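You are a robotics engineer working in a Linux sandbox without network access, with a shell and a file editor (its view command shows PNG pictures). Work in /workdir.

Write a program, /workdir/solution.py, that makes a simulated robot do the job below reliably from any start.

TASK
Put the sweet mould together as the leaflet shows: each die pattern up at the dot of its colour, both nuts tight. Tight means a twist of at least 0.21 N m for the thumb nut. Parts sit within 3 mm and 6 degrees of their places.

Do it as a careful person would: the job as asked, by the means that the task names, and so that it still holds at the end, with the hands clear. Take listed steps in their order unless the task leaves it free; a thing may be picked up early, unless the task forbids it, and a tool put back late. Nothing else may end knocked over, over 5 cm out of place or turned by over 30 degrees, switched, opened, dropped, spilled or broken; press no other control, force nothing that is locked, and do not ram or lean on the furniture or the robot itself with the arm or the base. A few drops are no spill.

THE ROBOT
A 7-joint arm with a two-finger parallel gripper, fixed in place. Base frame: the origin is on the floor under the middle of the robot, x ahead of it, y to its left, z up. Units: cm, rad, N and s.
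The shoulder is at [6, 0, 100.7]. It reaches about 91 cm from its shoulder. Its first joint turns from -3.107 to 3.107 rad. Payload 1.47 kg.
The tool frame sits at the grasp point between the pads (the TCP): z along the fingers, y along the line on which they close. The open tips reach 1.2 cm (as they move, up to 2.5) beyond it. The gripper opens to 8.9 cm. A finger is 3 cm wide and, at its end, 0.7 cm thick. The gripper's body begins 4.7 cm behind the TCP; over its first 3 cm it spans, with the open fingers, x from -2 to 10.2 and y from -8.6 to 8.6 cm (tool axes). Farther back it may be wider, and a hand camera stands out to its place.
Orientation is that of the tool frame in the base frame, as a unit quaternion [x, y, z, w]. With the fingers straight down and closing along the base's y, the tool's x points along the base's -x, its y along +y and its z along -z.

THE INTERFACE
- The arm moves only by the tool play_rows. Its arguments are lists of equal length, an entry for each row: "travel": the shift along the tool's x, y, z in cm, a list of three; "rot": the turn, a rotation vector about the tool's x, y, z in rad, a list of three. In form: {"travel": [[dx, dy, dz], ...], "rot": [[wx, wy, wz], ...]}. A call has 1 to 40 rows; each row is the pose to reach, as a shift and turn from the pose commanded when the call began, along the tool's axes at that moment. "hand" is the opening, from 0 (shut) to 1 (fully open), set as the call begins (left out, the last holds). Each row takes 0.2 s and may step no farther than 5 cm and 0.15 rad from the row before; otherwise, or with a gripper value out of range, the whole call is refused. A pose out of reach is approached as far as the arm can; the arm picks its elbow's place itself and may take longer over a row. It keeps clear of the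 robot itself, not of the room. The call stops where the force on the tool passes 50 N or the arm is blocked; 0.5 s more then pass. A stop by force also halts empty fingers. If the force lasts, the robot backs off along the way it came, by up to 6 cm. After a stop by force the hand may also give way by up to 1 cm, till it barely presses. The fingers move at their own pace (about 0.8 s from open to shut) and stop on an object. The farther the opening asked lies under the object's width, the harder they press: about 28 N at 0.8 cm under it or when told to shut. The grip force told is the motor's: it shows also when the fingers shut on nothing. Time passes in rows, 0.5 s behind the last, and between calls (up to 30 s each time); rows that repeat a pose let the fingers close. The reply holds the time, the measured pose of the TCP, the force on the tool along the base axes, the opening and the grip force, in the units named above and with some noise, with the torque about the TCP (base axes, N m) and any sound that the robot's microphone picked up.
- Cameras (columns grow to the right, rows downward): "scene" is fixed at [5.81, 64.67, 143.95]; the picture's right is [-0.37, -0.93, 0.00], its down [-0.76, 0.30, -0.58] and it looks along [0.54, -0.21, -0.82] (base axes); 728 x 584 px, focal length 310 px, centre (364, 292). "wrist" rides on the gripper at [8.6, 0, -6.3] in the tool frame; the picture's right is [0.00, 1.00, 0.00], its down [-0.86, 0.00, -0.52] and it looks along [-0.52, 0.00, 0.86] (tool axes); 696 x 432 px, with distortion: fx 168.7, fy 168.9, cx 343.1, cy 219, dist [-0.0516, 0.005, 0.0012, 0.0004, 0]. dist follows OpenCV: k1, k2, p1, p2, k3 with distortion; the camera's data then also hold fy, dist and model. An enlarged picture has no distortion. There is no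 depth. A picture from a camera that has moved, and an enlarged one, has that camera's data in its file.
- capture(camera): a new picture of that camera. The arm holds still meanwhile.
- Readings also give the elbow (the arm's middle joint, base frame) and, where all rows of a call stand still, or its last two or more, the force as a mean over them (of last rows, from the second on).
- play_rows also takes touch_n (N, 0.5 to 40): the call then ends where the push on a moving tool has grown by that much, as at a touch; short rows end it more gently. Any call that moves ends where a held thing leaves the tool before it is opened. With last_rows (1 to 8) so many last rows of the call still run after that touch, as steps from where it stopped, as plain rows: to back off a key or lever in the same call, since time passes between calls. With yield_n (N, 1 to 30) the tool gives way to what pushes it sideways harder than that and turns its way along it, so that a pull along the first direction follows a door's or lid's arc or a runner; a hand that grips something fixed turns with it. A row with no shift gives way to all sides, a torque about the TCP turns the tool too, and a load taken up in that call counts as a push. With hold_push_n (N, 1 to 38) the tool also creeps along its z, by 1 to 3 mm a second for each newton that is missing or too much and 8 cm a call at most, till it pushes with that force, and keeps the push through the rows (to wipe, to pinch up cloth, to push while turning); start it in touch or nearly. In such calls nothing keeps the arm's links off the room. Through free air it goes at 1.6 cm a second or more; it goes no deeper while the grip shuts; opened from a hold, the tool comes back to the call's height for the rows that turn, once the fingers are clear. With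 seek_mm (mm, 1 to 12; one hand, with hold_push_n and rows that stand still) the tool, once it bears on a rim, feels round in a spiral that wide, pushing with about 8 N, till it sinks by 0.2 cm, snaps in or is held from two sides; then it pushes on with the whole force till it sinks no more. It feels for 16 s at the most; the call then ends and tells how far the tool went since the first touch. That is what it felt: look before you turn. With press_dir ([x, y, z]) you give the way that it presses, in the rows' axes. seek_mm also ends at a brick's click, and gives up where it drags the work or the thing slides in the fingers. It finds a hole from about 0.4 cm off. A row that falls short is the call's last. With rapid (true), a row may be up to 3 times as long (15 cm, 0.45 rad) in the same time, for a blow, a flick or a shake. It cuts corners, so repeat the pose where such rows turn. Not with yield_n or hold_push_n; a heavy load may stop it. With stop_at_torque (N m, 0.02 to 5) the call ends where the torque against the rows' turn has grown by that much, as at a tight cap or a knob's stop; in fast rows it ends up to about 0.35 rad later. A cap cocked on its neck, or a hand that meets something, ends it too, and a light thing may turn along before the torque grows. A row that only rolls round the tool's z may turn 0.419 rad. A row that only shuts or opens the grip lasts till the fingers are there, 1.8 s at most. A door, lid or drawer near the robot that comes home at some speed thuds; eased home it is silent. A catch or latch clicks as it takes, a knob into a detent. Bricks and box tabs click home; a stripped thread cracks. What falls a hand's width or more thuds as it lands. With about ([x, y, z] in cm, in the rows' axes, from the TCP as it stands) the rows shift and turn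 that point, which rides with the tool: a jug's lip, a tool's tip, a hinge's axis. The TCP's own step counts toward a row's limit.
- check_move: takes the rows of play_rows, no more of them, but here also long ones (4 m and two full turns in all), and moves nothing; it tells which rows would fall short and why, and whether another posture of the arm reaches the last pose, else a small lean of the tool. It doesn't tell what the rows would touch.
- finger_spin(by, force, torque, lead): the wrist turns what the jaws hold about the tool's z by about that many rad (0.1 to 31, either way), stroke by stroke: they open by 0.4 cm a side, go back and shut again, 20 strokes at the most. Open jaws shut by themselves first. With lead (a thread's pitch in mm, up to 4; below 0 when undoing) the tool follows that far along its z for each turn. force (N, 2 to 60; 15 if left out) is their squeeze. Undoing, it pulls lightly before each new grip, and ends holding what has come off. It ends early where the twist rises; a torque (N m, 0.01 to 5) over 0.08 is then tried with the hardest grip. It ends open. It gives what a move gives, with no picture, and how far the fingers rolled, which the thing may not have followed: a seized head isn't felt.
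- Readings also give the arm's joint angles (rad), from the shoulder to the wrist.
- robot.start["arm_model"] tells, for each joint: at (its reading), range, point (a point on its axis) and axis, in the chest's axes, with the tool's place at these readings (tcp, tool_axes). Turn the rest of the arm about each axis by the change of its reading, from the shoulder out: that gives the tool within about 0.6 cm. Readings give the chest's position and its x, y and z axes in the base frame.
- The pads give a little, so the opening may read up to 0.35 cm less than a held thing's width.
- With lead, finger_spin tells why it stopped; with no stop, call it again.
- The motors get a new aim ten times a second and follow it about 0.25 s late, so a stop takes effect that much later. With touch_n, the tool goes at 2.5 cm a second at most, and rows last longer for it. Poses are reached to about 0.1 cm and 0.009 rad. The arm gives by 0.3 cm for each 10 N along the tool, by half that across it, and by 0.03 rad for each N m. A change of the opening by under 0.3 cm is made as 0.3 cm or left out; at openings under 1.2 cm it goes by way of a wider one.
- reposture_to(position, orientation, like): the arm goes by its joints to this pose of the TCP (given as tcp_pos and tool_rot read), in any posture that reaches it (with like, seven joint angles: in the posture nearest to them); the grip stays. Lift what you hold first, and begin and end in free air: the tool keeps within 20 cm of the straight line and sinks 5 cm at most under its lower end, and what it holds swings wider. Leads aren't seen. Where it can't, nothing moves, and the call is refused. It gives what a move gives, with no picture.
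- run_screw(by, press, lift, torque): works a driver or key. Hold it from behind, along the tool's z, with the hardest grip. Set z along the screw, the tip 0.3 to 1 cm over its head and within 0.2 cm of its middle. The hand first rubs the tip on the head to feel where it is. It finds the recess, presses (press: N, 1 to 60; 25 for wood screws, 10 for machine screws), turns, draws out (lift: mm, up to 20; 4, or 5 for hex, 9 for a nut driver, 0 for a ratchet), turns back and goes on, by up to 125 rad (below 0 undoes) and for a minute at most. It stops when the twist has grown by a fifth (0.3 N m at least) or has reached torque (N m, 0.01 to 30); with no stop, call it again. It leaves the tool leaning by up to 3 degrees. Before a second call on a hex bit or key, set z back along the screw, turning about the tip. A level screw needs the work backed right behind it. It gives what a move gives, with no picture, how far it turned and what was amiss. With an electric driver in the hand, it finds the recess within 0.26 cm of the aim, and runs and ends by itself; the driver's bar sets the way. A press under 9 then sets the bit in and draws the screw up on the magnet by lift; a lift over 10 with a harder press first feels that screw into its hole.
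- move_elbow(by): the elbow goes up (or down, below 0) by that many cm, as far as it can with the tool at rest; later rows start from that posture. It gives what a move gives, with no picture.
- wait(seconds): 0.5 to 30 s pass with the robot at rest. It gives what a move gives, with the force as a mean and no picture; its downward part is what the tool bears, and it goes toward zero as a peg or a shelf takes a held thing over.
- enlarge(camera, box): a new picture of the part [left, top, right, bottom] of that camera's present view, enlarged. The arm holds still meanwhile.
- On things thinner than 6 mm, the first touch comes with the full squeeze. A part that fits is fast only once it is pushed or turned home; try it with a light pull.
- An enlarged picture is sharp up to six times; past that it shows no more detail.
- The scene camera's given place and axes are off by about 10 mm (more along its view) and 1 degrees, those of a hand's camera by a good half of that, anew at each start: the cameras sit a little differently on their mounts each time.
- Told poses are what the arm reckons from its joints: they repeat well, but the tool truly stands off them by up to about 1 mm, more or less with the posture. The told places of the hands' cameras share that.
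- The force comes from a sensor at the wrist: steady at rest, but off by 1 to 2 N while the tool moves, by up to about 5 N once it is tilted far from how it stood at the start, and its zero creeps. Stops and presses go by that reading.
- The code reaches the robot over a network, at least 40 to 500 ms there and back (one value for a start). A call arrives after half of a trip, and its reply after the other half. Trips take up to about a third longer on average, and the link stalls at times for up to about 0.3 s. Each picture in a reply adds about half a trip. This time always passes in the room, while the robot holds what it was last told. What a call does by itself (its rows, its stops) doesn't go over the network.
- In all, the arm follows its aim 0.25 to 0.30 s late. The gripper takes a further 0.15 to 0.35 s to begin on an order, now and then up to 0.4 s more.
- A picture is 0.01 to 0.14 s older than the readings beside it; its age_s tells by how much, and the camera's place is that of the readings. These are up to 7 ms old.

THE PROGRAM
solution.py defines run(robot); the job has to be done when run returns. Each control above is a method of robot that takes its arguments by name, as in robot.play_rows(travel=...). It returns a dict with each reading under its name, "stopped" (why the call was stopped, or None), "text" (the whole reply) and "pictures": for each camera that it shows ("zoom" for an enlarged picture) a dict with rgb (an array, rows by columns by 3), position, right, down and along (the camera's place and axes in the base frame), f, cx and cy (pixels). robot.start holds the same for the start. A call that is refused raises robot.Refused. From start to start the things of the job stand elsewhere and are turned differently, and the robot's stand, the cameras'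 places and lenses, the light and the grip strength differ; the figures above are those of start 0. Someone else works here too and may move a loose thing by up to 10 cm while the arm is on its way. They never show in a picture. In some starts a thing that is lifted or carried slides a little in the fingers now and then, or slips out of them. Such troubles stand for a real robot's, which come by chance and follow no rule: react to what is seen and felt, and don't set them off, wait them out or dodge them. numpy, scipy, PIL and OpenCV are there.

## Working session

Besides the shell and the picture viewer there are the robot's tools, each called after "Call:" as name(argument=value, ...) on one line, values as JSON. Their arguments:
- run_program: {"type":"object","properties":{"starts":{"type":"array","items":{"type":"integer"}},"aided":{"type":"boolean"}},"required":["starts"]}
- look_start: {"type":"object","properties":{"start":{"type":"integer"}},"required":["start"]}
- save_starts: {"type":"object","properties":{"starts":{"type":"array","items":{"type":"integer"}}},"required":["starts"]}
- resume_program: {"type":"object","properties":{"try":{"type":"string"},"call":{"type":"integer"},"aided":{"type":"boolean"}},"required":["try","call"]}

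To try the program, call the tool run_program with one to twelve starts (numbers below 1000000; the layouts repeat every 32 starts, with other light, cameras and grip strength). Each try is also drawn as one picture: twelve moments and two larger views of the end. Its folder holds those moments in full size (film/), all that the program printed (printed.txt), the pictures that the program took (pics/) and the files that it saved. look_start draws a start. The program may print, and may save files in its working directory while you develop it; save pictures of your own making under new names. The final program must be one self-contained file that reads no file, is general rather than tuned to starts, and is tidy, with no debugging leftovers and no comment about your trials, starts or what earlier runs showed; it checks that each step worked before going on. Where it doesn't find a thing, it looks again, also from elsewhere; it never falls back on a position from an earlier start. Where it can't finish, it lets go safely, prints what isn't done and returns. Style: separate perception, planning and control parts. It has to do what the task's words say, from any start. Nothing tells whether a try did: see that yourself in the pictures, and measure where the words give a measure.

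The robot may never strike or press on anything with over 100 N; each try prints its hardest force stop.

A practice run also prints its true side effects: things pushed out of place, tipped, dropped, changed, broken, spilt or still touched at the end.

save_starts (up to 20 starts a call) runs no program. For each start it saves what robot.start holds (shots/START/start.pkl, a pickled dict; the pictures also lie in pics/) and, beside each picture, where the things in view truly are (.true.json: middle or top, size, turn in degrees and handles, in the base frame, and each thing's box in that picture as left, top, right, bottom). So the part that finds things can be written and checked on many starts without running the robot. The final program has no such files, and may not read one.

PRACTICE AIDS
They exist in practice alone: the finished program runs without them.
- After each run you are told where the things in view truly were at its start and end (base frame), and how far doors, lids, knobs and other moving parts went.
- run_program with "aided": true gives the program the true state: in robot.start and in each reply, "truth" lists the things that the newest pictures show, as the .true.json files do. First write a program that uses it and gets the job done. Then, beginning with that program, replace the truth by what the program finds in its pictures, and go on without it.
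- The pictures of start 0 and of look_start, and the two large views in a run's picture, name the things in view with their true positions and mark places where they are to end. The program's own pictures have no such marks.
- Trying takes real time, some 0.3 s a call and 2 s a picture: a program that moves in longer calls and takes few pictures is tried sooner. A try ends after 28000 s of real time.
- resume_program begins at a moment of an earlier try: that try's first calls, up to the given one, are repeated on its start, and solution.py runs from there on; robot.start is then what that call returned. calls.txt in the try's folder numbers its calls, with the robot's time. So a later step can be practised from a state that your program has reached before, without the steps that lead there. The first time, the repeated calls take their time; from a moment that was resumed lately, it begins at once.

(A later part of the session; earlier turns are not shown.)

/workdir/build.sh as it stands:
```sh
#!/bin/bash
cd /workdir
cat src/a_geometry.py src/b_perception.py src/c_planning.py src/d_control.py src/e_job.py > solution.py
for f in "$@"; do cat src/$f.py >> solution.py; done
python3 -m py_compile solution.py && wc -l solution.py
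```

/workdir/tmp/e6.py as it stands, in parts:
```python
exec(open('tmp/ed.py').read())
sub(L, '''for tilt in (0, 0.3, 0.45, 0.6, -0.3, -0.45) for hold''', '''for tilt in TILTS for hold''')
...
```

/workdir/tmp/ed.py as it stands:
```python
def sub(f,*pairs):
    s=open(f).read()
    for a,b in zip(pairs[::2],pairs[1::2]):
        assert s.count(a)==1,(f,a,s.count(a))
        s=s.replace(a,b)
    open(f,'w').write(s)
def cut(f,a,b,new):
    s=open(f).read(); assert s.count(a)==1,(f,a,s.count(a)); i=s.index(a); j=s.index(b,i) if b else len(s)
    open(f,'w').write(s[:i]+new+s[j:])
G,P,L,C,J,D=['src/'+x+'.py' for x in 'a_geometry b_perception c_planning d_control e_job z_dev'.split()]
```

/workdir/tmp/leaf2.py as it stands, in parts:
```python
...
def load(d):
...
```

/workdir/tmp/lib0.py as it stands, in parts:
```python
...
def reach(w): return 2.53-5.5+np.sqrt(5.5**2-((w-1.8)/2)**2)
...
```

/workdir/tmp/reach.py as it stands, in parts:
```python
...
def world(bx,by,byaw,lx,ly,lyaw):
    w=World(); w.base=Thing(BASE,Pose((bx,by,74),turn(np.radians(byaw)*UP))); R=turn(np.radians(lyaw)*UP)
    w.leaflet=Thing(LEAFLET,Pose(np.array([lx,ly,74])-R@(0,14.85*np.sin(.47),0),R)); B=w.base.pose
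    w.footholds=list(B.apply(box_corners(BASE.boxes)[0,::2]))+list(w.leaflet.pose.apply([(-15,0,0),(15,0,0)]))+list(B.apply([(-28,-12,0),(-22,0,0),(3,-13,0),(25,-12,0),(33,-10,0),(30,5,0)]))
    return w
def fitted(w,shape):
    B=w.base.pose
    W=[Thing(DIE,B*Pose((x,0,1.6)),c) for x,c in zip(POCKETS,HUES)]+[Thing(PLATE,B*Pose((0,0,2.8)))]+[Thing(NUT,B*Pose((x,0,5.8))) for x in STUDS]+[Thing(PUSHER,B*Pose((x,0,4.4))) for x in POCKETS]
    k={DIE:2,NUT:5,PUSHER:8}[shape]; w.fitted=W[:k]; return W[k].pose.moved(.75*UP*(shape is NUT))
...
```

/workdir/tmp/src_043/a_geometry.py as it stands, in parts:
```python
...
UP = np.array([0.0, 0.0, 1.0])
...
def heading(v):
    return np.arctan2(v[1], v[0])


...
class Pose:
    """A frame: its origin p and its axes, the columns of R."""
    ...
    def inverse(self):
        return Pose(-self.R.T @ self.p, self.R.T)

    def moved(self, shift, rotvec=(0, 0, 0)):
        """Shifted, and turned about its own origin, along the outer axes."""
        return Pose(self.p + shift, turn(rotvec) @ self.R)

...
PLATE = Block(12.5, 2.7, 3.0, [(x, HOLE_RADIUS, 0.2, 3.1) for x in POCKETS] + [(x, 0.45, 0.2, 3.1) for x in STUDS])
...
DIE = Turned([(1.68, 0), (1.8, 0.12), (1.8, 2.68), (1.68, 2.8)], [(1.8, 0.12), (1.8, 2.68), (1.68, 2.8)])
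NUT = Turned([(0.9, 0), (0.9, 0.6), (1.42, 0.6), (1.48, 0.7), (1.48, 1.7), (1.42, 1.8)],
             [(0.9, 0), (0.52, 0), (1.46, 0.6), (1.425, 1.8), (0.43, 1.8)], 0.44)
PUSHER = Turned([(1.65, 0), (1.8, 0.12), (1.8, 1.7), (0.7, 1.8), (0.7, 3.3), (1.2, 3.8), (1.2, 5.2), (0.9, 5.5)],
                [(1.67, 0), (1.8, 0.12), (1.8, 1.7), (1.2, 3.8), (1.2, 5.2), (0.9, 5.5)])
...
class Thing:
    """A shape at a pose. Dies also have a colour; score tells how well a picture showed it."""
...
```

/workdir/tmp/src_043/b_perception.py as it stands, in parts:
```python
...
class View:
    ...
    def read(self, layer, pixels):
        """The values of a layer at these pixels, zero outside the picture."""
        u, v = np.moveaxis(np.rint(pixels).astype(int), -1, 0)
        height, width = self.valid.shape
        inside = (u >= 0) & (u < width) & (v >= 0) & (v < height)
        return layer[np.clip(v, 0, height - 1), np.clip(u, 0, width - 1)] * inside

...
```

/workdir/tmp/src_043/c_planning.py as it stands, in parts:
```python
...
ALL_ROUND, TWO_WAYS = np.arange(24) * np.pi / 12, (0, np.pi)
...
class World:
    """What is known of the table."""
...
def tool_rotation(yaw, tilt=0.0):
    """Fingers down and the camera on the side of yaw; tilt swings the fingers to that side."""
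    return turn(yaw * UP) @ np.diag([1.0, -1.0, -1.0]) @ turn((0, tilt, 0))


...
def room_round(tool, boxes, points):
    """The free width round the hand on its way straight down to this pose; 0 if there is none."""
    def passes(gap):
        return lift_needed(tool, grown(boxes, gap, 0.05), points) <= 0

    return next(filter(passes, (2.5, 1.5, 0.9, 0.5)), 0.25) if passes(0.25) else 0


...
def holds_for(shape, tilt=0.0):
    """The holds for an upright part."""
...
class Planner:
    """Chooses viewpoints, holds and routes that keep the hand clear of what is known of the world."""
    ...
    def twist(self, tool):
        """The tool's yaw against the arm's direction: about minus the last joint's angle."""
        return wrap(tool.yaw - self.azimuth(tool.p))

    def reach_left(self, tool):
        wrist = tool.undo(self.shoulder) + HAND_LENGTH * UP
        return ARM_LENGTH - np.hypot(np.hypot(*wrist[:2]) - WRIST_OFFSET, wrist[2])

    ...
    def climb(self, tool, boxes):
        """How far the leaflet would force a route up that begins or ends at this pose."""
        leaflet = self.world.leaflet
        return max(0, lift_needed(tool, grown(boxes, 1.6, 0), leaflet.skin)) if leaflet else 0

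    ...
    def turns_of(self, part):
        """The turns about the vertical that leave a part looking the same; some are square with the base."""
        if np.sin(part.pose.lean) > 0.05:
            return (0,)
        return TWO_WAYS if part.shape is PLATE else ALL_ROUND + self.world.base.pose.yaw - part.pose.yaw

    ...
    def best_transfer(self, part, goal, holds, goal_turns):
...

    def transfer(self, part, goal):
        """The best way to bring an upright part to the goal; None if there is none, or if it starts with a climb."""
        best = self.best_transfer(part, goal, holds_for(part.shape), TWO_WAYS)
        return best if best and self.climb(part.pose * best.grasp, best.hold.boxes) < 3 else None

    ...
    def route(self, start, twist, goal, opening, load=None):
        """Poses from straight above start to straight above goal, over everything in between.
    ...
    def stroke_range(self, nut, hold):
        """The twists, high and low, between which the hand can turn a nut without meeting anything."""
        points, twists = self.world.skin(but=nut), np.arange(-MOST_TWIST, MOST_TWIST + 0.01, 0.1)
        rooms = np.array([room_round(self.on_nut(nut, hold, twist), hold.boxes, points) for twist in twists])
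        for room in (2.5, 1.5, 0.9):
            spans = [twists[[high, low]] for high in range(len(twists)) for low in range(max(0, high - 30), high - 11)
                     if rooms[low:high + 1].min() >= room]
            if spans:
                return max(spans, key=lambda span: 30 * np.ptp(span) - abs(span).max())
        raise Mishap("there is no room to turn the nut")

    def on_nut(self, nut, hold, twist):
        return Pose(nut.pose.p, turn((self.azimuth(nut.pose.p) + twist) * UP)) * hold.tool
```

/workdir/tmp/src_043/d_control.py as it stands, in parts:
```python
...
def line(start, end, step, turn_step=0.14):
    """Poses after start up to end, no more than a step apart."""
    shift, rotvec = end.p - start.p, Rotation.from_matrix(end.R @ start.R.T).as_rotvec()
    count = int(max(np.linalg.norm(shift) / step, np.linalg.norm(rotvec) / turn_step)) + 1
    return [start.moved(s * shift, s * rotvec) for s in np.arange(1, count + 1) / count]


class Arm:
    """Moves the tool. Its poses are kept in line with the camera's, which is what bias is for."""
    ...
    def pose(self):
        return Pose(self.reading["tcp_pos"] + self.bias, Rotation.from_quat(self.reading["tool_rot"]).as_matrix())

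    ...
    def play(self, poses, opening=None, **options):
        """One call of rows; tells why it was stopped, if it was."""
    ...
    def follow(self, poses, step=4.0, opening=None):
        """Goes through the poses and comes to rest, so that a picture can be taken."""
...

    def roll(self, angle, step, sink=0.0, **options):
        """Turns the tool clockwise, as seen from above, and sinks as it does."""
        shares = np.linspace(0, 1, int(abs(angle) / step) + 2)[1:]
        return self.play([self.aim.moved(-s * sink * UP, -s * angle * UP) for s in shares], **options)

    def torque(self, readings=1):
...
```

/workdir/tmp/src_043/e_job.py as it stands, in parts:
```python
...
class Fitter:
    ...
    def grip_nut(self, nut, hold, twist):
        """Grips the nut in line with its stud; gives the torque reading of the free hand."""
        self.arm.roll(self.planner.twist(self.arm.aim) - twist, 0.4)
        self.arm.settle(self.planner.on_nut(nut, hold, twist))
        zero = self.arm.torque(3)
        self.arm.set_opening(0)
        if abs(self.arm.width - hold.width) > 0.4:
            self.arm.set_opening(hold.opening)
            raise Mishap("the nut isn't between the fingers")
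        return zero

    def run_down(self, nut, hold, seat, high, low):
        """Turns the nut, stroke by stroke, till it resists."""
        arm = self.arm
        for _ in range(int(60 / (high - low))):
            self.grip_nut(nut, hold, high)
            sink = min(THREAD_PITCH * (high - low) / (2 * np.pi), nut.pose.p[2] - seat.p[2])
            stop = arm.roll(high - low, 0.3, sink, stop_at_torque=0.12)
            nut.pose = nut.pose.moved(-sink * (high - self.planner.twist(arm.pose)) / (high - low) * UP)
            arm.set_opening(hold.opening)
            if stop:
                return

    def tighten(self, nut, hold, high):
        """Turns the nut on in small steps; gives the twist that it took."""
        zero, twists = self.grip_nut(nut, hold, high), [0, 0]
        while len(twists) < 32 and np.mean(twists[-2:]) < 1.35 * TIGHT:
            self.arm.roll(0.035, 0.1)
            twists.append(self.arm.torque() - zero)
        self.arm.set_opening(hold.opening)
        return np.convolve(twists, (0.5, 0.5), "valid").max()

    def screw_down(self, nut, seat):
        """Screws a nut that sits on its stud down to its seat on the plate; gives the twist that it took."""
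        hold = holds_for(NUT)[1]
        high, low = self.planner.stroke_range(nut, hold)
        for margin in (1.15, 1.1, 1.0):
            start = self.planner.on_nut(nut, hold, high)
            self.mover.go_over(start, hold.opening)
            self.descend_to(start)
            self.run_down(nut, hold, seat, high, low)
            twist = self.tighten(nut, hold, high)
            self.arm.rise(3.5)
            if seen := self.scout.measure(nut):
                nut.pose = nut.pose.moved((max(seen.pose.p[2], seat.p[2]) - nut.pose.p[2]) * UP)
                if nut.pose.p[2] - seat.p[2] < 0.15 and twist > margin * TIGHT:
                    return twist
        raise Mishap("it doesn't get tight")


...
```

Call:
run_program(starts=[22,23,24,25,26,27,28,29,30,31])

```text
start 22: the program ran to its end; ended at 899 s after 593 calls; force stops 0; side effects: none; picture: runs/043_start22/film.png
truly, at the start (base frame, cm): pink die middle [11.7, 77.5, 75.4], turned -84.0 degrees; green die middle [19.4, 60.1, 75.4], turned -49.0 degrees; yellow die middle [25.3, 68.3, 75.4], turned -155.0 degrees; mould plate middle [29.5, 43.8, 75.5], turned -48.0 degrees; wooden pusher middle [30.2, 54.1, 76.8], turned 49.0 degrees; wooden pusher middle [55.9, 51.7, 76.8], turned -52.0 degrees; wooden pusher middle [61.5, 44.9, 76.8], turned -149.0 degrees; thumb nut middle [52.6, 19.8, 74.9], turned -66.0 degrees; thumb nut middle [49.4, 26.9, 74.9], turned -112.0 degrees
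truly, at the end (base frame, cm): yellow die middle [46.1, 47.5, 77.0], turned 174.0 degrees; mould plate middle [42.2, 51.4, 78.3], turned -45.0 degrees; wooden pusher middle [38.3, 55.3, 81.1], turned -27.0 degrees; wooden pusher middle [46.1, 47.5, 81.1], turned -37.0 degrees; wooden pusher middle [42.2, 51.4, 81.1], turned -104.0 degrees; thumb nut middle [49.6, 44.0, 80.7], turned -50.0 degrees; thumb nut middle [34.8, 58.8, 80.7], turned -97.0 degrees
Thumb nut 1 is tight, at 0.29 N m.
Thumb nut 2 is tight, at 0.30 N m.
Done: the mould is put together.

start 23: the program ran to its end; ended at 1303 s after 696 calls; force stops 0; side effects: none; picture: runs/043_start23/film.png
truly, at the start (base frame, cm): pink die middle [12.6, 54.2, 75.4], turned -109.0 degrees; green die middle [16.3, 60.3, 75.4], turned 84.0 degrees; yellow die middle [23.6, 63.8, 75.4], turned -35.0 degrees; mould plate middle [25.4, 43.3, 75.5], turned 153.0 degrees; wooden pusher middle [62.8, 28.4, 76.8], turned -61.0 degrees; wooden pusher middle [43.4, 34.1, 76.8], turned 19.0 degrees; wooden pusher middle [54.5, 37.5, 76.8], turned -92.0 degrees; thumb nut middle [49.9, 26.1, 74.9], turned -143.0 degrees; thumb nut middle [54.6, 20.2, 74.9], turned 136.0 degrees
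truly, at the end (base frame, cm): yellow die middle [39.0, 47.6, 77.0], turned -12.0 degrees; mould plate middle [35.1, 51.5, 78.3], turned 135.0 degrees; wooden pusher middle [39.1, 47.6, 81.1], turned -32.0 degrees; wooden pusher middle [31.3, 55.4, 81.1], turned 49.0 degrees; wooden pusher middle [35.1, 51.4, 81.1], turned -77.0 degrees; thumb nut middle [27.7, 58.8, 80.7], turned -88.0 degrees; thumb nut middle [42.6, 44.0, 80.7], turned 151.0 degrees; mould leaflet middle [54.2, 61.8, 87.3], turned -44.0 degrees
fitting the yellow die: the arm was stopped: stopped in row 13: the held thing left the tool; the commanded pose is now the measured one
putting on thumb nut 1: the arm was stopped: stopped in row 14: the held thing left the tool; the commanded pose is now the measured one
Thumb nut 1 is tight, at 0.29 N m.
Thumb nut 2 is tight, at 0.31 N m.
fitting pusher 3: the arm was stopped: stopped in row 18: the held thing left the tool; the commanded pose is now the measured one
Done: the mould is put together.

start 24: the program ran to its end; ended at 823 s after 554 calls; force stops 0; side effects: none; picture: runs/043_start24/film.png
truly, at the start (base frame, cm): pink die middle [4.7, 61.1, 75.4], turned 102.0 degrees; green die middle [14.7, 64.1, 75.4], turned 74.0 degrees; yellow die middle [10.9, 70.5, 75.4], turned 100.0 degrees; mould plate middle [23.4, 46.3, 75.5], turned -47.0 degrees; wooden pusher middle [50.6, 27.3, 76.8], turned -10.0 degrees; wooden pusher middle [33.7, 65.7, 76.8], turned -127.0 degrees; wooden pusher middle [63.1, 29.7, 76.8], turned 129.0 degrees; thumb nut middle [45.2, 34.8, 74.9], turned 179.0 degrees; thumb nut middle [36.9, 28.1, 74.9], turned -15.0 degrees
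truly, at the end (base frame, cm): mould plate middle [31.6, 55.0, 78.3], turned -45.0 degrees; wooden pusher middle [31.6, 55.0, 81.1], turned 20.0 degrees; wooden pusher middle [27.6, 58.9, 81.1], turned -97.0 degrees; wooden pusher middle [35.5, 51.1, 81.1], turned 159.0 degrees; thumb nut middle [24.2, 62.4, 80.7], turned -165.0 degrees; thumb nut middle [39.0, 47.5, 80.7], turned -15.0 degrees
Thumb nut 1 is tight, at 0.26 N m.
Thumb nut 2 is tight, at 0.29 N m.
Done: the mould is put together.

start 25: the program ran to its end; ended at 1765 s after 878 calls; force stops 0; side effects: none; picture: runs/043_start25/film.png
truly, at the start (base frame, cm): pink die middle [6.8, 60.5, 75.4], turned -137.0 degrees; green die middle [11.4, 56.1, 75.4], turned 118.0 degrees; yellow die middle [19.6, 52.2, 75.4], turned -109.0 degrees; mould plate middle [29.7, 38.7, 75.5], turned -44.0 degrees; wooden pusher middle [57.4, 13.6, 76.8], turned -99.0 degrees; wooden pusher middle [54.2, 36.5, 76.8], turned -105.0 degrees; wooden pusher middle [61.7, 33.3, 76.8], turned -28.0 degrees; thumb nut middle [44.0, 28.3, 74.9], turned 128.0 degrees; thumb nut middle [48.8, 30.6, 74.9], turned 56.0 degrees
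truly, at the end (base frame, cm): yellow die middle [42.6, 44.0, 77.0], turned -104.0 degrees; mould plate middle [38.7, 47.9, 78.3], turned -45.0 degrees; wooden pusher middle [42.6, 44.1, 81.1], turned -95.0 degrees; wooden pusher middle [34.7, 51.8, 81.1], turned -90.0 degrees; wooden pusher middle [38.7, 47.9, 81.1], turned 1.0 degrees; thumb nut middle [31.3, 55.3, 80.7], turned -158.0 degrees; thumb nut middle [46.1, 40.4, 80.7], turned 42.0 degrees
Thumb nut 1 is tight, at 0.34 N m.
putting on thumb nut 2: the arm was stopped: stopped in row 11: the held thing left the tool; the commanded pose is now the measured one
putting on thumb nut 2: the arm was stopped: stopped in row 5: the held thing left the tool; the commanded pose is now the measured one
Thumb nut 2 is tight, at 0.31 N m.
fitting pusher 3: the arm was stopped: stopped in row 17: the held thing left the tool; the commanded pose is now the measured one
Done: the mould is put together.

start 26: the program ran to its end; ended at 971 s after 529 calls; force stops 0; side effects: none; picture: runs/043_start26/film.png
truly, at the start (base frame, cm): pink die middle [15.1, 69.6, 75.4], turned 145.0 degrees; green die middle [14.8, 58.1, 75.4], turned 174.0 degrees; yellow die middle [23.1, 65.6, 75.4], turned 99.0 degrees; mould plate middle [29.2, 45.2, 75.5], turned -36.0 degrees; wooden pusher middle [61.2, 37.6, 76.8], turned -52.0 degrees; wooden pusher middle [47.5, 24.7, 76.8], turned -27.0 degrees; wooden pusher middle [53.1, 38.9, 76.8], turned 140.0 degrees; thumb nut middle [47.9, 34.5, 74.9], turned -47.0 degrees; thumb nut middle [52.0, 28.0, 74.9], turned 145.0 degrees
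truly, at the end (base frame, cm): mould plate middle [38.7, 55.0, 78.3], turned -45.0 degrees; wooden pusher middle [38.7, 54.9, 81.1], turned -23.0 degrees; wooden pusher middle [42.5, 51.1, 81.1], turned 3.0 degrees; wooden pusher middle [34.8, 58.9, 81.1], turned 170.0 degrees; thumb nut middle [31.3, 62.4, 80.7], turned 27.0 degrees; thumb nut middle [46.1, 47.5, 80.7], turned -155.0 degrees
measuring the base: the base can't be measured
Thumb nut 1 is tight, at 0.32 N m.
Thumb nut 2 is tight, at 0.29 N m.
Done: the mould is put together.

start 27: the program ran to its end; ended at 2728 s after 1666 calls; force stops 0; side effects: none; picture: runs/043_start27/film.png
truly, at the start (base frame, cm): pink die middle [5.8, 70.6, 75.4], turned 120.0 degrees; green die middle [1.3, 66.0, 75.4], turned 149.0 degrees; yellow die middle [14.4, 72.1, 75.4], turned 108.0 degrees; mould plate middle [19.2, 55.1, 75.5], turned -50.0 degrees; wooden pusher middle [53.4, 47.4, 76.8], turned 136.0 degrees; wooden pusher middle [42.1, 41.7, 76.8], turned -42.0 degrees; wooden pusher middle [43.6, 27.8, 76.8], turned -76.0 degrees; thumb nut middle [37.3, 46.0, 74.9], turned -138.0 degrees; thumb nut middle [57.1, 28.8, 74.9], turned 22.0 degrees
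truly, at the end (base frame, cm): pink die middle [27.7, 65.9, 77.0], turned 45.0 degrees; green die middle [31.6, 62.0, 77.0], turned 119.0 degrees; yellow die middle [35.5, 58.1, 77.0], turned 79.0 degrees; mould plate middle [31.7, 62.0, 78.3], turned -45.0 degrees; wooden pusher middle [53.4, 47.4, 76.8], turned 136.0 degrees; wooden pusher middle [42.1, 41.7, 76.8], turned -42.0 degrees; wooden pusher middle [43.6, 27.8, 76.8], turned -76.0 degrees; thumb nut middle [5.9, 65.3, 74.9], turned -78.0 degrees; thumb nut middle [57.1, 28.8, 74.9], turned 22.0 degrees
putting on thumb nut 1: it isn't where it was
putting on thumb nut 1: the hand can't get at it
putting on thumb nut 1: the hand can't get at it
putting on thumb nut 1: the hand can't get at it
putting on thumb nut 1: the hand can't get at it
putting on thumb nut 1: the hand can't get at it
putting on thumb nut 1: the hand can't get at it
putting on thumb nut 1: the hand can't get at it
putting on thumb nut 1: the hand can't get at it
putting on thumb nut 1: the hand can't get at it
putting on thumb nut 1: the hand can't get at it
putting on thumb nut 1: the hand can't get at it
Not done: putting on thumb nut 1, and the steps after it.

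start 28: the program ran to its end; ended at 878 s after 538 calls; force stops 0; side effects: none; picture: runs/043_start28/film.png
truly, at the start (base frame, cm): pink die middle [12.3, 68.4, 75.4], turned -62.0 degrees; green die middle [5.2, 66.2, 75.4], turned -165.0 degrees; yellow die middle [19.6, 60.3, 75.4], turned -139.0 degrees; mould plate middle [24.3, 44.2, 75.5], turned -41.0 degrees; wooden pusher middle [66.3, 35.9, 76.8], turned -128.0 degrees; wooden pusher middle [46.3, 51.1, 76.8], turned 16.0 degrees; wooden pusher middle [61.1, 28.2, 76.8], turned -142.0 degrees; thumb nut middle [53.7, 41.4, 74.9], turned 94.0 degrees; thumb nut middle [51.5, 26.5, 74.9], turned -144.0 degrees
truly, at the end (base frame, cm): yellow die middle [39.0, 47.6, 77.0], turned -154.0 degrees; mould plate middle [35.1, 51.5, 78.3], turned -45.0 degrees; wooden pusher middle [35.2, 51.4, 81.1], turned -98.0 degrees; wooden pusher middle [31.3, 55.4, 81.1], turned 16.0 degrees; wooden pusher middle [39.1, 47.6, 81.1], turned -112.0 degrees; thumb nut middle [27.7, 58.8, 80.7], turned 109.0 degrees; thumb nut middle [42.6, 44.0, 80.7], turned -144.0 degrees
Thumb nut 1 is tight, at 0.30 N m.
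Thumb nut 2 is tight, at 0.32 N m.
fitting pusher 2: the arm didn't get where it was sent
Done: the mould is put together.

start 29: the program ran to its end; ended at 914 s after 581 calls; force stops 0; side effects: none; picture: runs/043_start29/film.png
truly, at the start (base frame, cm): pink die middle [15.9, 71.7, 75.4], turned 0.0 degrees; green die middle [8.0, 51.5, 75.4], turned -30.0 degrees; yellow die middle [18.5, 62.7, 75.4], turned 142.0 degrees; mould plate middle [24.5, 39.4, 75.5], turned -44.0 degrees; wooden pusher middle [40.8, 30.7, 76.8], turned -12.0 degrees; wooden pusher middle [43.5, 19.8, 76.8], turned 100.0 degrees; wooden pusher middle [31.4, 20.3, 76.8], turned -100.0 degrees; thumb nut middle [36.7, 24.8, 74.9], turned 129.0 degrees; thumb nut middle [39.9, 14.2, 74.9], turned -6.0 degrees; mould leaflet middle [53.4, 58.1, 87.3], turned -30.0 degrees
truly, at the end (base frame, cm): yellow die middle [35.5, 44.0, 77.0], turned 129.0 degrees; mould plate middle [31.7, 47.9, 78.3], turned -45.0 degrees; wooden pusher middle [27.8, 51.8, 81.1], turned 18.0 degrees; wooden pusher middle [35.5, 44.0, 81.1], turned 129.0 degrees; wooden pusher middle [31.6, 47.9, 81.1], turned -69.0 degrees; thumb nut middle [24.2, 55.3, 80.7], turned -171.0 degrees; thumb nut middle [39.0, 40.4, 80.7], turned 40.0 degrees; mould leaflet middle [53.4, 58.1, 87.3], turned -30.0 degrees
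fitting the pink die: the arm was stopped: stopped in row 8: the held thing left the tool; the commanded pose is now the measured one
Thumb nut 1 is tight, at 0.34 N m.
Thumb nut 2 is tight, at 0.30 N m.
Done: the mould is put together.

start 30: the program ran to its end; ended at 1107 s after 581 calls; force stops 0; side effects: none; picture: runs/043_start30/film.png
truly, at the start (base frame, cm): pink die middle [10.5, 71.4, 75.4], turned 34.0 degrees; green die middle [27.0, 56.2, 75.4], turned -53.0 degrees; yellow die middle [18.3, 74.1, 75.4], turned 44.0 degrees; mould plate middle [34.8, 40.7, 75.5], turned -30.0 degrees; wooden pusher middle [61.7, 44.2, 76.8], turned 62.0 degrees; wooden pusher middle [63.4, 34.9, 76.8], turned 54.0 degrees; wooden pusher middle [67.0, 26.7, 76.8], turned -92.0 degrees; thumb nut middle [54.6, 29.4, 74.9], turned -5.0 degrees; thumb nut middle [67.3, 18.0, 74.9], turned 146.0 degrees
truly, at the end (base frame, cm): mould plate middle [45.8, 47.9, 78.3], turned -45.0 degrees; wooden pusher middle [41.9, 51.8, 81.1], turned 91.0 degrees; wooden pusher middle [45.8, 47.9, 81.1], turned 69.0 degrees; wooden pusher middle [49.7, 44.1, 81.1], turned -77.0 degrees; thumb nut middle [38.3, 55.3, 80.7], turned 10.0 degrees; thumb nut middle [53.2, 40.4, 80.7], turned 162.0 degrees
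fitting the pink die: it isn't where it was
Thumb nut 1 is tight, at 0.31 N m.
Thumb nut 2 is tight, at 0.29 N m.
Done: the mould is put together.

start 31: the program ran to its end; ended at 862 s after 537 calls; force stops 0; side effects: none; picture: runs/043_start31/film.png
truly, at the start (base frame, cm): pink die middle [20.6, 66.8, 75.4], turned -153.0 degrees; green die middle [30.4, 47.0, 75.4], turned -63.0 degrees; yellow die middle [39.2, 60.3, 75.4], turned 0.0 degrees; mould plate middle [21.8, 44.5, 75.5], turned -45.0 degrees; wooden pusher middle [37.1, 35.6, 76.8], turned 153.0 degrees; wooden pusher middle [48.6, 30.4, 76.8], turned -30.0 degrees; wooden pusher middle [63.9, 29.9, 76.8], turned -69.0 degrees; thumb nut middle [71.8, 25.3, 74.9], turned 64.0 degrees; thumb nut middle [51.4, 13.9, 74.9], turned -121.0 degrees; mould leaflet middle [53.8, 68.4, 87.3], turned -43.0 degrees
truly, at the end (base frame, cm): mould plate middle [42.2, 44.4, 78.3], turned -45.0 degrees; wooden pusher middle [38.3, 48.3, 81.1], turned 153.0 degrees; wooden pusher middle [42.2, 44.4, 81.1], turned 15.0 degrees; wooden pusher middle [46.1, 40.5, 81.1], turned -55.0 degrees; thumb nut middle [49.6, 36.9, 80.7], turned 64.0 degrees; thumb nut middle [34.8, 51.8, 80.7], turned -90.0 degrees
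Thumb nut 1 is tight, at 0.30 N m.
Thumb nut 2 is tight, at 0.31 N m.
Done: the mould is put together.
```

View /workdir/runs/043_start27/film.png

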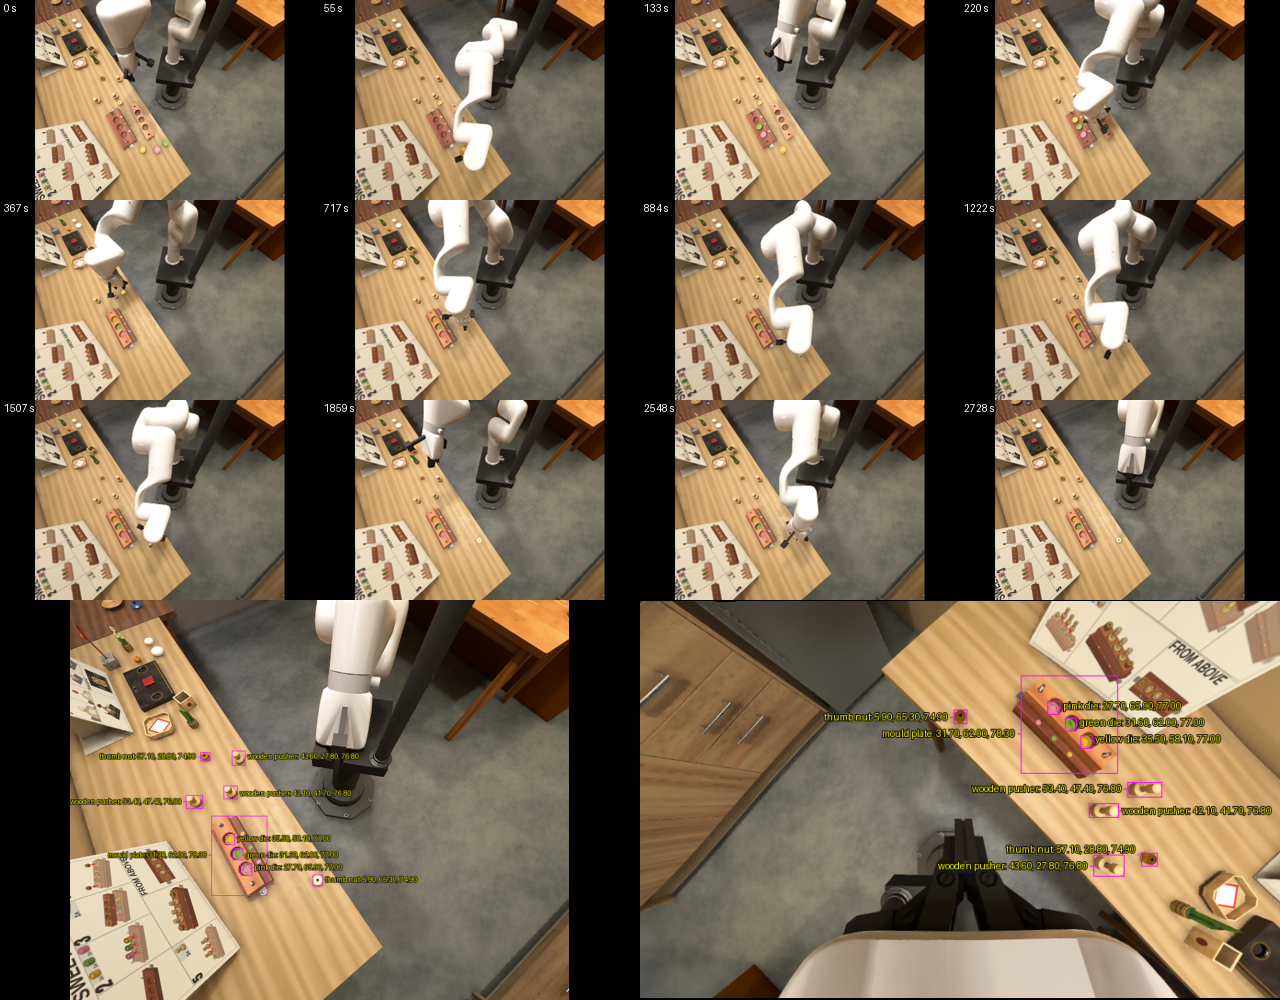

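```bash
cd /workdir; ls runs/043_start27/film; python3 - <<'EOF'
import json,glob,numpy as np
T={int(l.split()[0]):float(l.split()[1]) for l in open('runs/043_start27/calls.txt')}
last=None
for f in sorted(glob.glob('runs/043_start27/pics/*_zoom.json'),key=lambda f:int(f.split('/')[-1].split('_')[0])):
    n=int(f.split('/')[-1].split('_')[0]); j=json.load(open(f)); p=np.round(j['position'],0)
    if 250<T.get(n,0)<760 and (last is None or abs(p-last).max()>1): print(n,T.get(n),p,end=' | ')
    last=p
EOF
```

```text
00_0s.png
01_55s.png
02_133s.png
03_220s.png
04_367s.png
05_717s.png
06_884s.png
07_1222s.png
08_1507s.png
09_1859s.png
10_2548s.png
11_2728s.png
161 253.9 [42. 52. 89.] | 165 258.3 [ 22.  38. 114.] | 171 276.9 [14. 62. 91.] | 175 283.3 [14. 62. 86.] | 180 292.3 [14. 62. 83.] | 183 295.4 [25. 68. 92.] | 193 313.4 [ 22.  38. 114.] | 199 321.8 [33. 54. 91.] | 204 326.1 [33. 54. 85.] | 210 333.4 [33. 54. 83.] | 213 333.6 [29. 50. 85.] | 222 369.7 [ 22.  38. 114.] | 227 376.0 [29. 50. 91.] | 231 382.0 [29. 50. 85.] | 235 385.6 [ 22.  38. 114.] | 240 394.8 [ 10.  49. 114.] | 245 402.9 [ 37.  38. 114.] | 250 411.2 [49. 38. 94.] | 253 415.6 [38. 49. 93.] | 255 417.5 [26. 38. 93.] | 259 422.4 [44. 44. 91.] | 262 428.1 [44. 44. 85.] | 266 435.8 [43. 44. 83.] | 269 440.7 [41. 46. 85.] | 277 451.3 [ 22.  38. 114.] | 282 457.1 [41. 46. 91.] | 285 462.4 [41. 46. 85.] | 290 466.2 [41. 47. 83.] | 293 474.4 [39. 49. 85.] | 300 484.7 [ 22.  38. 114.] | 306 493.7 [32. 51. 91.] | 309 497.1 [33. 52. 85.] | 313 503.9 [32. 52. 83.] | 316 504.2 [30. 49. 85.] | 327 524.0 [ 22.  38. 114.] | 332 531.5 [32. 49. 91.] | 335 534.6 [32. 49. 85.] | 341 540.5 [32. 49. 83.] | 344 543.3 [30. 51. 85.] | 354 556.9 [ 22.  38. 114.] | 360 579.2 [30. 51. 92.] | 365 586.9 [30. 51. 85.] | 369 593.3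 [30. 51. 83.] | 372 596.8 [27. 54. 85.] | 381 606.0 [ 22.  38. 114.] | 386 617.9 [ 10.  49. 114.] | 391 625.9 [ 37.  38. 114.] | 396 631.6 [36. 45. 94.] | 398 635.1 [25. 57. 93.] | 400 638.8 [14. 45. 93.] | 403 639.1 [25. 54. 91.] | 408 651.0 [25. 54. 85.] | 412 656.1 [25. 54. 83.] | 415 660.9 [23. 56. 85.] | 422 673.3 [ 22.  38. 114.] | 428 681.1 [29. 54. 92.] | 431 686.1 [29. 54. 85.] | 435 692.8 [29. 54. 83.] | 438 698.0 [26. 56. 85.] | 445 708.8 [ 22.  38. 114.] | 451 717.0 [26. 56. 92.] | 454 722.0 [26. 57. 85.] | 458 727.3 [26. 57. 83.] | 461 731.8 [22. 60. 85.] | 469 743.1 [ 22.  38. 114.] | 475 746.3 [20. 61. 91.] | 478 751.2 [20. 61. 85.] | 483 756.8 [20. 61. 83.] | 
```

```bash
cd /workdir && cat src/a_geometry.py src/b_perception.py src/c_planning.py src/d_control.py > solution.py && cat >> solution.py <<'EOF'

def run(robot):
    np.set_printoptions(precision=2, suppress=True)
    arm = Arm(robot); w = World(); pl = Planner(w, np.array([6, 0, 100.7]))
    print(robot.start.get('chest position'), arm.pose.p)
    az = heading(np.array([18.3, 69.4])); d = np.array([np.cos(az), np.sin(az), 0])
    def at(r, z, tw, azm=az): return Pose((6 + r * np.cos(azm), r * np.sin(azm), z), tool_rotation(azm + tw))
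    free = az + 0.22
    arm.follow([at(50, 95, 0, free), at(64, 90, 0, free)], opening=3.65)
    for z in (86, 83):
        for r in (68, 70, 71, 71.8, 72.3, 72.8, 73.5):
            t = at(r, z, 0, free)
            rows = line(arm.aim, t, 1.5); stop = arm.play(rows + 3 * rows[-1:])
            q = arm.reading['joint angles']
            print('z', z, 'r', r, 'left %.2f' % pl.reach_left(t), 'err', arm.pose.p - t.p, 'lean %.3f' % (np.pi - arm.pose.lean), q, arm.reading['t'], stop, [l for l in arm.reading['text'].split('\n') if ':' not in l or 'short' in l])
        arm.aim = arm.pose; arm.follow([at(64, 85, 0, free)])
    arm.follow([at(71.8, 83, 0, free)])
    for tw in (1.2, 2.3, 1.2, 0, -1.2, -2.3):
        t = at(71.8, 83, tw, free); rows = line(arm.aim, t, 1.5); stop = arm.play(rows + 3 * rows[-1:])
        print('tw', tw, arm.pose.p - t.p, 'lean %.3f' % (np.pi - arm.pose.lean), arm.reading['joint angles'], stop)
EOF
sed -n 218,226p runs/043_start27/calls.txt
```

```text
218 342.4 s enlarge
219 346.1 s play_rows
220 346.2 s enlarge
221 367.1 s play_rows
222 369.7 s play_rows
223 369.7 s enlarge
224 371.2 s play_rows
225 374.4 s play_rows
226 374.5 s enlarge
```

Call:
resume_program(try="043_start27", call=221, aided=true)

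```text
start 27: the program ran to its end; ended at 415 s after 24 calls; force stops 0; side effects: none; picture: runs/044_start27/film.png
truly, at the start (base frame, cm): pink die middle [5.8, 70.6, 75.4], turned 120.0 degrees; green die middle [1.3, 66.0, 75.4], turned 149.0 degrees; yellow die middle [14.4, 72.1, 75.4], turned 108.0 degrees; mould plate middle [19.2, 55.1, 75.5], turned -50.0 degrees; wooden pusher middle [53.4, 47.4, 76.8], turned 136.0 degrees; wooden pusher middle [42.1, 41.7, 76.8], turned -42.0 degrees; wooden pusher middle [43.6, 27.8, 76.8], turned -76.0 degrees; thumb nut middle [37.3, 46.0, 74.9], turned -138.0 degrees; thumb nut middle [57.1, 28.8, 74.9], turned 22.0 degrees
truly, at the end (base frame, cm): pink die middle [27.7, 65.9, 77.0], turned 45.0 degrees; green die middle [31.6, 62.0, 77.0], turned 119.0 degrees; yellow die middle [35.5, 58.1, 77.0], turned 79.0 degrees; mould plate middle [31.7, 62.0, 78.3], turned -45.0 degrees; wooden pusher middle [53.4, 47.4, 76.8], turned 136.0 degrees; wooden pusher middle [42.1, 41.7, 76.8], turned -42.0 degrees; wooden pusher middle [43.6, 27.8, 76.8], turned -76.0 degrees; thumb nut middle [37.5, 37.7, 74.9], turned -123.0 degrees; thumb nut middle [57.1, 28.8, 74.9], turned 22.0 degrees; mould leaflet middle [47.0, 82.3, 87.3], turned -36.0 degrees
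.201, 1.361, 0.07] 375.9 None []
z 86 r 71.8 left -0.07 err [ 0.02 -0.08  0.11] lean 0.002 [1.489, 1.215, 0.194, 0.45, -0.182, 1.482, 0.044] 377.4 None []
z 86 r 72.3 left -0.57 err [-0.01 -0.58  0.13] lean 0.004 [1.489, 1.213, 0.194, 0.45, -0.182, 1.482, 0.044] 378.2 None ['out of reach, approached as far as the arm can: row 1 (row 1: the arm is stretched; short by 0.6 cm and 0.0 rad)']
z 86 r 72.8 left -1.06 err [-0.02 -1.08  0.12] lean 0.004 [1.489, 1.215, 0.194, 0.45, -0.182, 1.482, 0.044] 379.2 None ['out of reach, approached as far as the arm can: row 1 (row 1: the arm is stretched; short by 0.5 cm and 0.0 rad)']
z 86 r 73.5 left -1.75 err [-0.06 -1.78  0.12] lean 0.004 [1.489, 1.215, 0.194, 0.45, -0.182, 1.482, 0.044] 380.2 None ['out of reach, approached as far as the arm can: row 1 (row 1: the arm is stretched; short by 0.7 cm and 0.0 rad)']
z 83 r 68 left 4.10 err [-0.    0.04 -0.04] lean 0.003 [1.401, 0.901, 0.223, 1.115, -0.192, 1.141, 0.082] 384.0 None []
z 83 r 70 left 2.11 err [-0.01  0.06 -0.02] lean 0.003 [1.429, 1.016, 0.216, 0.908, -0.195, 1.232, 0.07] 385.6 None []
z 83 r 71 left 1.11 err [ 0.02  0.06 -0.07] lean 0.003 [1.447, 1.093, 0.211, 0.768, -0.195, 1.292, 0.059] 387.0 None []
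z 83 r 71.8 left 0.32 err [ 0.01  0.08 -0.03] lean 0.003 [1.471, 1.189, 0.206, 0.59, -0.195, 1.372, 0.047] 388.4 None []
z 83 r 72.3 left -0.18 err [-0.2  -0.09 -0.11] lean 0.007 [1.684, 1.349, -0.85, 0.394, 0.824, 1.52, -0.148] 391.2 None []
z 83 r 72.8 left -0.67 err [-0.22 -0.6  -0.11] lean 0.007 [1.682, 1.349, -0.848, 0.391, 0.822, 1.52, -0.148] 392.0 None ['out of reach, approached as far as the arm can: row 1 (row 1: the arm is stretched; short by 0.7 cm and 0.0 rad)']
z 83 r 73.5 left -1.37 err [-0.25 -1.3  -0.11] lean 0.007 [1.682, 1.349, -0.848, 0.393, 0.822, 1.52, -0.148] 393.1 None ['out of reach, approached as far as the arm can: row 1 (row 1: the arm is stretched; short by 0.7 cm and 0.0 rad)']
tw 1.2 [-0.04 -0.01  0.01] lean 0.006 [1.611, 1.19, -0.25, 0.59, 0.232, 1.377, -1.262] None
tw 2.3 [-0.06 -0.05  0.02] lean 0.006 [1.599, 1.173, -0.197, 0.616, 0.182, 1.361, -2.349] None
tw 1.2 [-0.06  0.03 -0.02] lean 0.006 [1.62, 1.21, -0.293, 0.559, 0.272, 1.396, -1.274] None
tw 0 [-0.03  0.02  0.02] lean 0.003 [1.639, 1.225, -0.384, 0.541, 0.365, 1.414, -0.098] None
tw -1.2 [-0.05  0.01 -0.04] lean 0.002 [1.67, 1.223, -0.478, 0.569, 0.452, 1.408, 1.08] None
tw -2.3 [-0.07 -0.02  0.  ] lean 0.002 [1.698, 1.225, -0.562, 0.585, 0.531, 1.412, 2.159] None
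```

```bash
cd /workdir && ./build.sh
```

```text
1784 solution.py
```

```bash
cd /workdir && cat > tmp/e7.py <<'EOF'
exec(open('tmp/ed.py').read())
sub(L, '''    def transfer(self, part, goal):
        """The best way to bring an upright part to the goal; None if there is none, or if it starts with a climb."""
        best = self.best_transfer(part, goal, holds_for(part.shape), TWO_WAYS)
''', '''    def tilt_at(self, shape, pose):
        """How far the hand tilts to work on a part at this pose: a little, where it would be short of reach."""
        return 0.15 if self.reach_left(pose * holds_for(shape)[0].tool) < 1.8 else 0.0

    def transfer(self, part, goal):
        """The best way to bring an upright part to the goal; None if there is none, or if it starts with a climb."""
        tilt = self.tilt_at(part.shape, goal)
        turns = self.turns_of(part.at(goal)) if tilt else TWO_WAYS
        best = self.best_transfer(part, goal, holds_for(part.shape, tilt), turns)
''')
sub(L, '''        rooms = np.array([room_round(self.on_nut(nut, hold, twist), hold.boxes, points) for twist in twists])
''', '''        tools = [self.on_nut(nut, hold, twist) for twist in twists]
        rooms = np.array([room_round(tool, hold.boxes, points) * (self.reach_left(tool) > 1.2) for tool in tools])
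''')
sub(C, '''    def roll(self, angle, step, sink=0.0, **options):
        """Turns the tool clockwise, as seen from above, and sinks as it does."""
        shares = np.linspace(0, 1, int(abs(angle) / step) + 2)[1:]
        return self.play([self.aim.moved(-s * sink * UP, -s * angle * UP) for s in shares], **options)
''', '''    def roll(self, hold, angle, step, sink=0.0, **options):
        """Turns the tool clockwise, as seen from above, round the axis of the part in its hold, and sinks as it does.
        Long steps are only for a tool that is in line with that axis."""
        part = self.aim * hold.tool.inverse()
        step = step if hold.tool.lean > np.pi - 0.01 else min(step, 0.14)
        shares = np.linspace(0, 1, int(abs(angle) / step) + 2)[1:]
        return self.play([part.moved(-s * sink * UP, -s * angle * UP) * hold.tool for s in shares], **options)
''')
sub(J, "self.arm.roll(self.planner.twist(self.arm.aim) - twist, 0.4)", "self.arm.roll(hold, self.planner.twist(self.arm.aim) - twist, 0.4)")
sub(J, "arm.roll(high - low, 0.3, sink,", "arm.roll(hold, high - low, 0.3, sink,")
sub(J, "self.arm.roll(0.035, 0.1)", "self.arm.roll(hold, 0.035, 0.1)")
sub(J, "hold = holds_for(NUT)[1]", "hold = holds_for(NUT, self.planner.tilt_at(NUT, nut.pose))[1]")
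EOF
python3 tmp/e7.py && ./build.sh z_dev && cat > tmp/far.py <<'EOF'
exec(open('tmp/reach.py').read().split("if __name__")[0])
w=world(31.7,62.0,-45,47.0,82.3,-36); pl=Planner(w,np.array([6,0,100.7])); B=w.base.pose
fitted(w,NUT); w.fitted.pop(); 
part=Thing(NUT,Pose((37.3,46,74))); w.loose=[part]+[Thing(PUSHER,Pose((*p,74))) for p in [(53.4,47.4),(42.1,41.7),(43.6,27.8)]]
goal=B*Pose((-10.5,0,6.55)); t=pl.transfer(part,goal); st=part.pose*t.grasp; g=t.goal*t.grasp
print(pl.tilt_at(NUT,goal), pl.twist(st), pl.twist(g), pl.reach_left(g), t.hold.opening, t.hold.cost)
r=pl.route(st,pl.twist(st),g,t.hold.width,part); print(len(r), min(map(pl.reach_left,r)))
part.pose=t.goal; hold=holds_for(NUT,.15)[1]; print(pl.stroke_range(part,hold))
for sh,x,z in ((DIE,-5.5,1.6),(PUSHER,-5.5,4.4),(PLATE,0,2.8),(NUT,10.5,6.55)): print(pl.reach_left(B*Pose((x,0,z))*holds_for(sh)[0].tool))
EOF
python3 tmp/far.py; awk 'length>120{print FILENAME": "FNR": "length}' src/[a-e]_*.py
```

```text
1941 solution.py
0.15 0.8625368464423167 0.7833498753815848 3.063497860201686 4.35 0.0
26 2.8007322874543803
[ 1.3 -1.3]
2.995403010694602
2.5370253874187227
5.274079472639514
8.15819058894943
```

Call:
run_program(starts=[27,59,91,26,28], aided=true)

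```text
start 27: the program ran to its end; ended at 1020 s after 584 calls; force stops 0; side effects: none; picture: runs/045_start27/film.png
truly, at the start (base frame, cm): pink die middle [5.8, 70.6, 75.4], turned 120.0 degrees; green die middle [1.3, 66.0, 75.4], turned 149.0 degrees; yellow die middle [14.4, 72.1, 75.4], turned 108.0 degrees; mould plate middle [19.2, 55.1, 75.5], turned -50.0 degrees; wooden pusher middle [53.4, 47.4, 76.8], turned 136.0 degrees; wooden pusher middle [42.1, 41.7, 76.8], turned -42.0 degrees; wooden pusher middle [43.6, 27.8, 76.8], turned -76.0 degrees; thumb nut middle [37.3, 46.0, 74.9], turned -138.0 degrees; thumb nut middle [57.1, 28.8, 74.9], turned 22.0 degrees
truly, at the end (base frame, cm): yellow die middle [35.5, 58.2, 77.0], turned 78.0 degrees; mould plate middle [31.7, 62.0, 78.3], turned -45.0 degrees; wooden pusher middle [31.7, 62.1, 81.1], turned 150.0 degrees; wooden pusher middle [27.7, 65.9, 81.1], turned -25.0 degrees; wooden pusher middle [35.6, 58.2, 81.1], turned -46.0 degrees; thumb nut middle [24.2, 69.4, 80.7], turned -137.0 degrees; thumb nut middle [39.0, 54.6, 80.7], turned 37.0 degrees
fitting the pink die: it isn't where it was
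Thumb nut 1 is tight, at 0.33 N m.
Thumb nut 2 is tight, at 0.30 N m.
Done: the mould is put together.

start 59: the program ran to its end; ended at 1141 s after 627 calls; force stops 0; side effects: none; picture: runs/045_start59/film.png
truly, at the start (base frame, cm): pink die middle [5.8, 70.6, 75.4], turned 120.0 degrees; green die middle [1.3, 66.0, 75.4], turned 149.0 degrees; yellow die middle [14.4, 72.1, 75.4], turned 108.0 degrees; mould plate middle [19.2, 55.1, 75.5], turned -50.0 degrees; wooden pusher middle [53.4, 47.4, 76.8], turned 136.0 degrees; wooden pusher middle [42.1, 41.7, 76.8], turned -42.0 degrees; wooden pusher middle [43.6, 27.8, 76.8], turned -76.0 degrees; thumb nut middle [37.3, 46.0, 74.9], turned -138.0 degrees; thumb nut middle [57.1, 28.8, 74.9], turned 22.0 degrees; bamboo posy middle [67.7, 14.6, 79.1], turned 10.0 degrees
truly, at the end (base frame, cm): mould plate middle [31.6, 62.1, 78.3], turned -45.0 degrees; wooden pusher middle [31.5, 62.1, 81.1], turned 151.0 degrees; wooden pusher middle [27.7, 66.0, 81.1], turned -28.0 degrees; wooden pusher middle [35.5, 58.2, 81.1], turned -47.0 degrees; thumb nut middle [24.2, 69.4, 80.7], turned -139.0 degrees; thumb nut middle [39.0, 54.6, 80.7], turned 37.0 degrees
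fitting the green die: it isn't where it was
Thumb nut 1 is tight, at 0.28 N m.
Thumb nut 2 is tight, at 0.29 N m.
Done: the mould is put together.

start 91: the program ran to its end; ended at 1218 s after 636 calls; force stops 0; side effects: none; picture: runs/045_start91/film.png
truly, at the start (base frame, cm): pink die middle [5.8, 70.6, 75.4], turned 120.0 degrees; green die middle [1.3, 66.0, 75.4], turned 149.0 degrees; yellow die middle [14.4, 72.1, 75.4], turned 108.0 degrees; mould plate middle [19.2, 55.1, 75.5], turned -50.0 degrees; wooden pusher middle [53.4, 47.4, 76.8], turned 136.0 degrees; wooden pusher middle [42.1, 41.7, 76.8], turned -42.0 degrees; wooden pusher middle [43.6, 27.8, 76.8], turned -76.0 degrees; thumb nut middle [37.3, 46.0, 74.9], turned -138.0 degrees; thumb nut middle [57.1, 28.8, 74.9], turned 22.0 degrees
truly, at the end (base frame, cm): yellow die middle [35.5, 58.1, 77.0], turned 117.0 degrees; mould plate middle [31.6, 62.1, 78.3], turned -45.0 degrees; wooden pusher middle [31.7, 62.0, 81.1], turned 150.0 degrees; wooden pusher middle [27.8, 66.0, 81.1], turned -27.0 degrees; wooden pusher middle [35.5, 58.3, 81.1], turned -46.0 degrees; thumb nut middle [24.2, 69.4, 80.7], turned -136.0 degrees; thumb nut middle [39.0, 54.6, 80.7], turned 38.0 degrees
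fitting the green die: it isn't where it was
fitting the yellow die: the arm was stopped: stopped in row 11: the held thing left the tool; the commanded pose is now the measured one
Thumb nut 1 is tight, at 0.31 N m.
Thumb nut 2 is tight, at 0.29 N m.
Done: the mould is put together.

start 26: the program ran to its end; ended at 1115 s after 584 calls; force stops 0; side effects: none; picture: runs/045_start26/film.png
truly, at the start (base frame, cm): pink die middle [15.1, 69.6, 75.4], turned 145.0 degrees; green die middle [14.8, 58.1, 75.4], turned 174.0 degrees; yellow die middle [23.1, 65.6, 75.4], turned 99.0 degrees; mould plate middle [29.2, 45.2, 75.5], turned -36.0 degrees; wooden pusher middle [61.2, 37.6, 76.8], turned -52.0 degrees; wooden pusher middle [47.5, 24.7, 76.8], turned -27.0 degrees; wooden pusher middle [53.1, 38.9, 76.8], turned 140.0 degrees; thumb nut middle [47.9, 34.5, 74.9], turned -47.0 degrees; thumb nut middle [52.0, 28.0, 74.9], turned 145.0 degrees
truly, at the end (base frame, cm): yellow die middle [42.5, 51.1, 77.0], turned 84.0 degrees; mould plate middle [38.7, 55.0, 78.3], turned -45.0 degrees; wooden pusher middle [38.7, 55.0, 81.1], turned -23.0 degrees; wooden pusher middle [42.6, 51.1, 81.1], turned 3.0 degrees; wooden pusher middle [34.8, 58.9, 81.1], turned 170.0 degrees; thumb nut middle [31.3, 62.4, 80.7], turned -38.0 degrees; thumb nut middle [46.1, 47.5, 80.7], turned -156.0 degrees
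measuring the base: the base can't be measured
putting on thumb nut 1: the arm was stopped: stopped in row 9: the held thing left the tool; the commanded pose is now the measured one
Thumb nut 1 is tight, at 0.32 N m.
Thumb nut 2 is tight, at 0.32 N m.
Done: the mould is put together.

start 28: the program ran to its end; ended at 959 s after 558 calls; force stops 0; side effects: none; picture: runs/045_start28/film.png
truly, at the start (base frame, cm): pink die middle [12.3, 68.4, 75.4], turned -62.0 degrees; green die middle [5.2, 66.2, 75.4], turned -165.0 degrees; yellow die middle [19.6, 60.3, 75.4], turned -139.0 degrees; mould plate middle [24.3, 44.2, 75.5], turned -41.0 degrees; wooden pusher middle [66.3, 35.9, 76.8], turned -128.0 degrees; wooden pusher middle [46.3, 51.1, 76.8], turned 16.0 degrees; wooden pusher middle [61.1, 28.2, 76.8], turned -142.0 degrees; thumb nut middle [53.7, 41.4, 74.9], turned 94.0 degrees; thumb nut middle [51.5, 26.5, 74.9], turned -144.0 degrees
truly, at the end (base frame, cm): mould plate middle [35.1, 51.4, 78.3], turned -45.0 degrees; wooden pusher middle [35.2, 51.5, 81.1], turned -98.0 degrees; wooden pusher middle [31.2, 55.3, 81.1], turned 16.0 degrees; wooden pusher middle [39.1, 47.5, 81.1], turned -112.0 degrees; thumb nut middle [27.7, 58.8, 80.7], turned 110.0 degrees; thumb nut middle [42.6, 44.0, 80.7], turned -143.0 degrees
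Thumb nut 1 is tight, at 0.30 N m.
Thumb nut 2 is tight, at 0.29 N m.
fitting pusher 2: the arm didn't get where it was sent
Done: the mould is put together.
```

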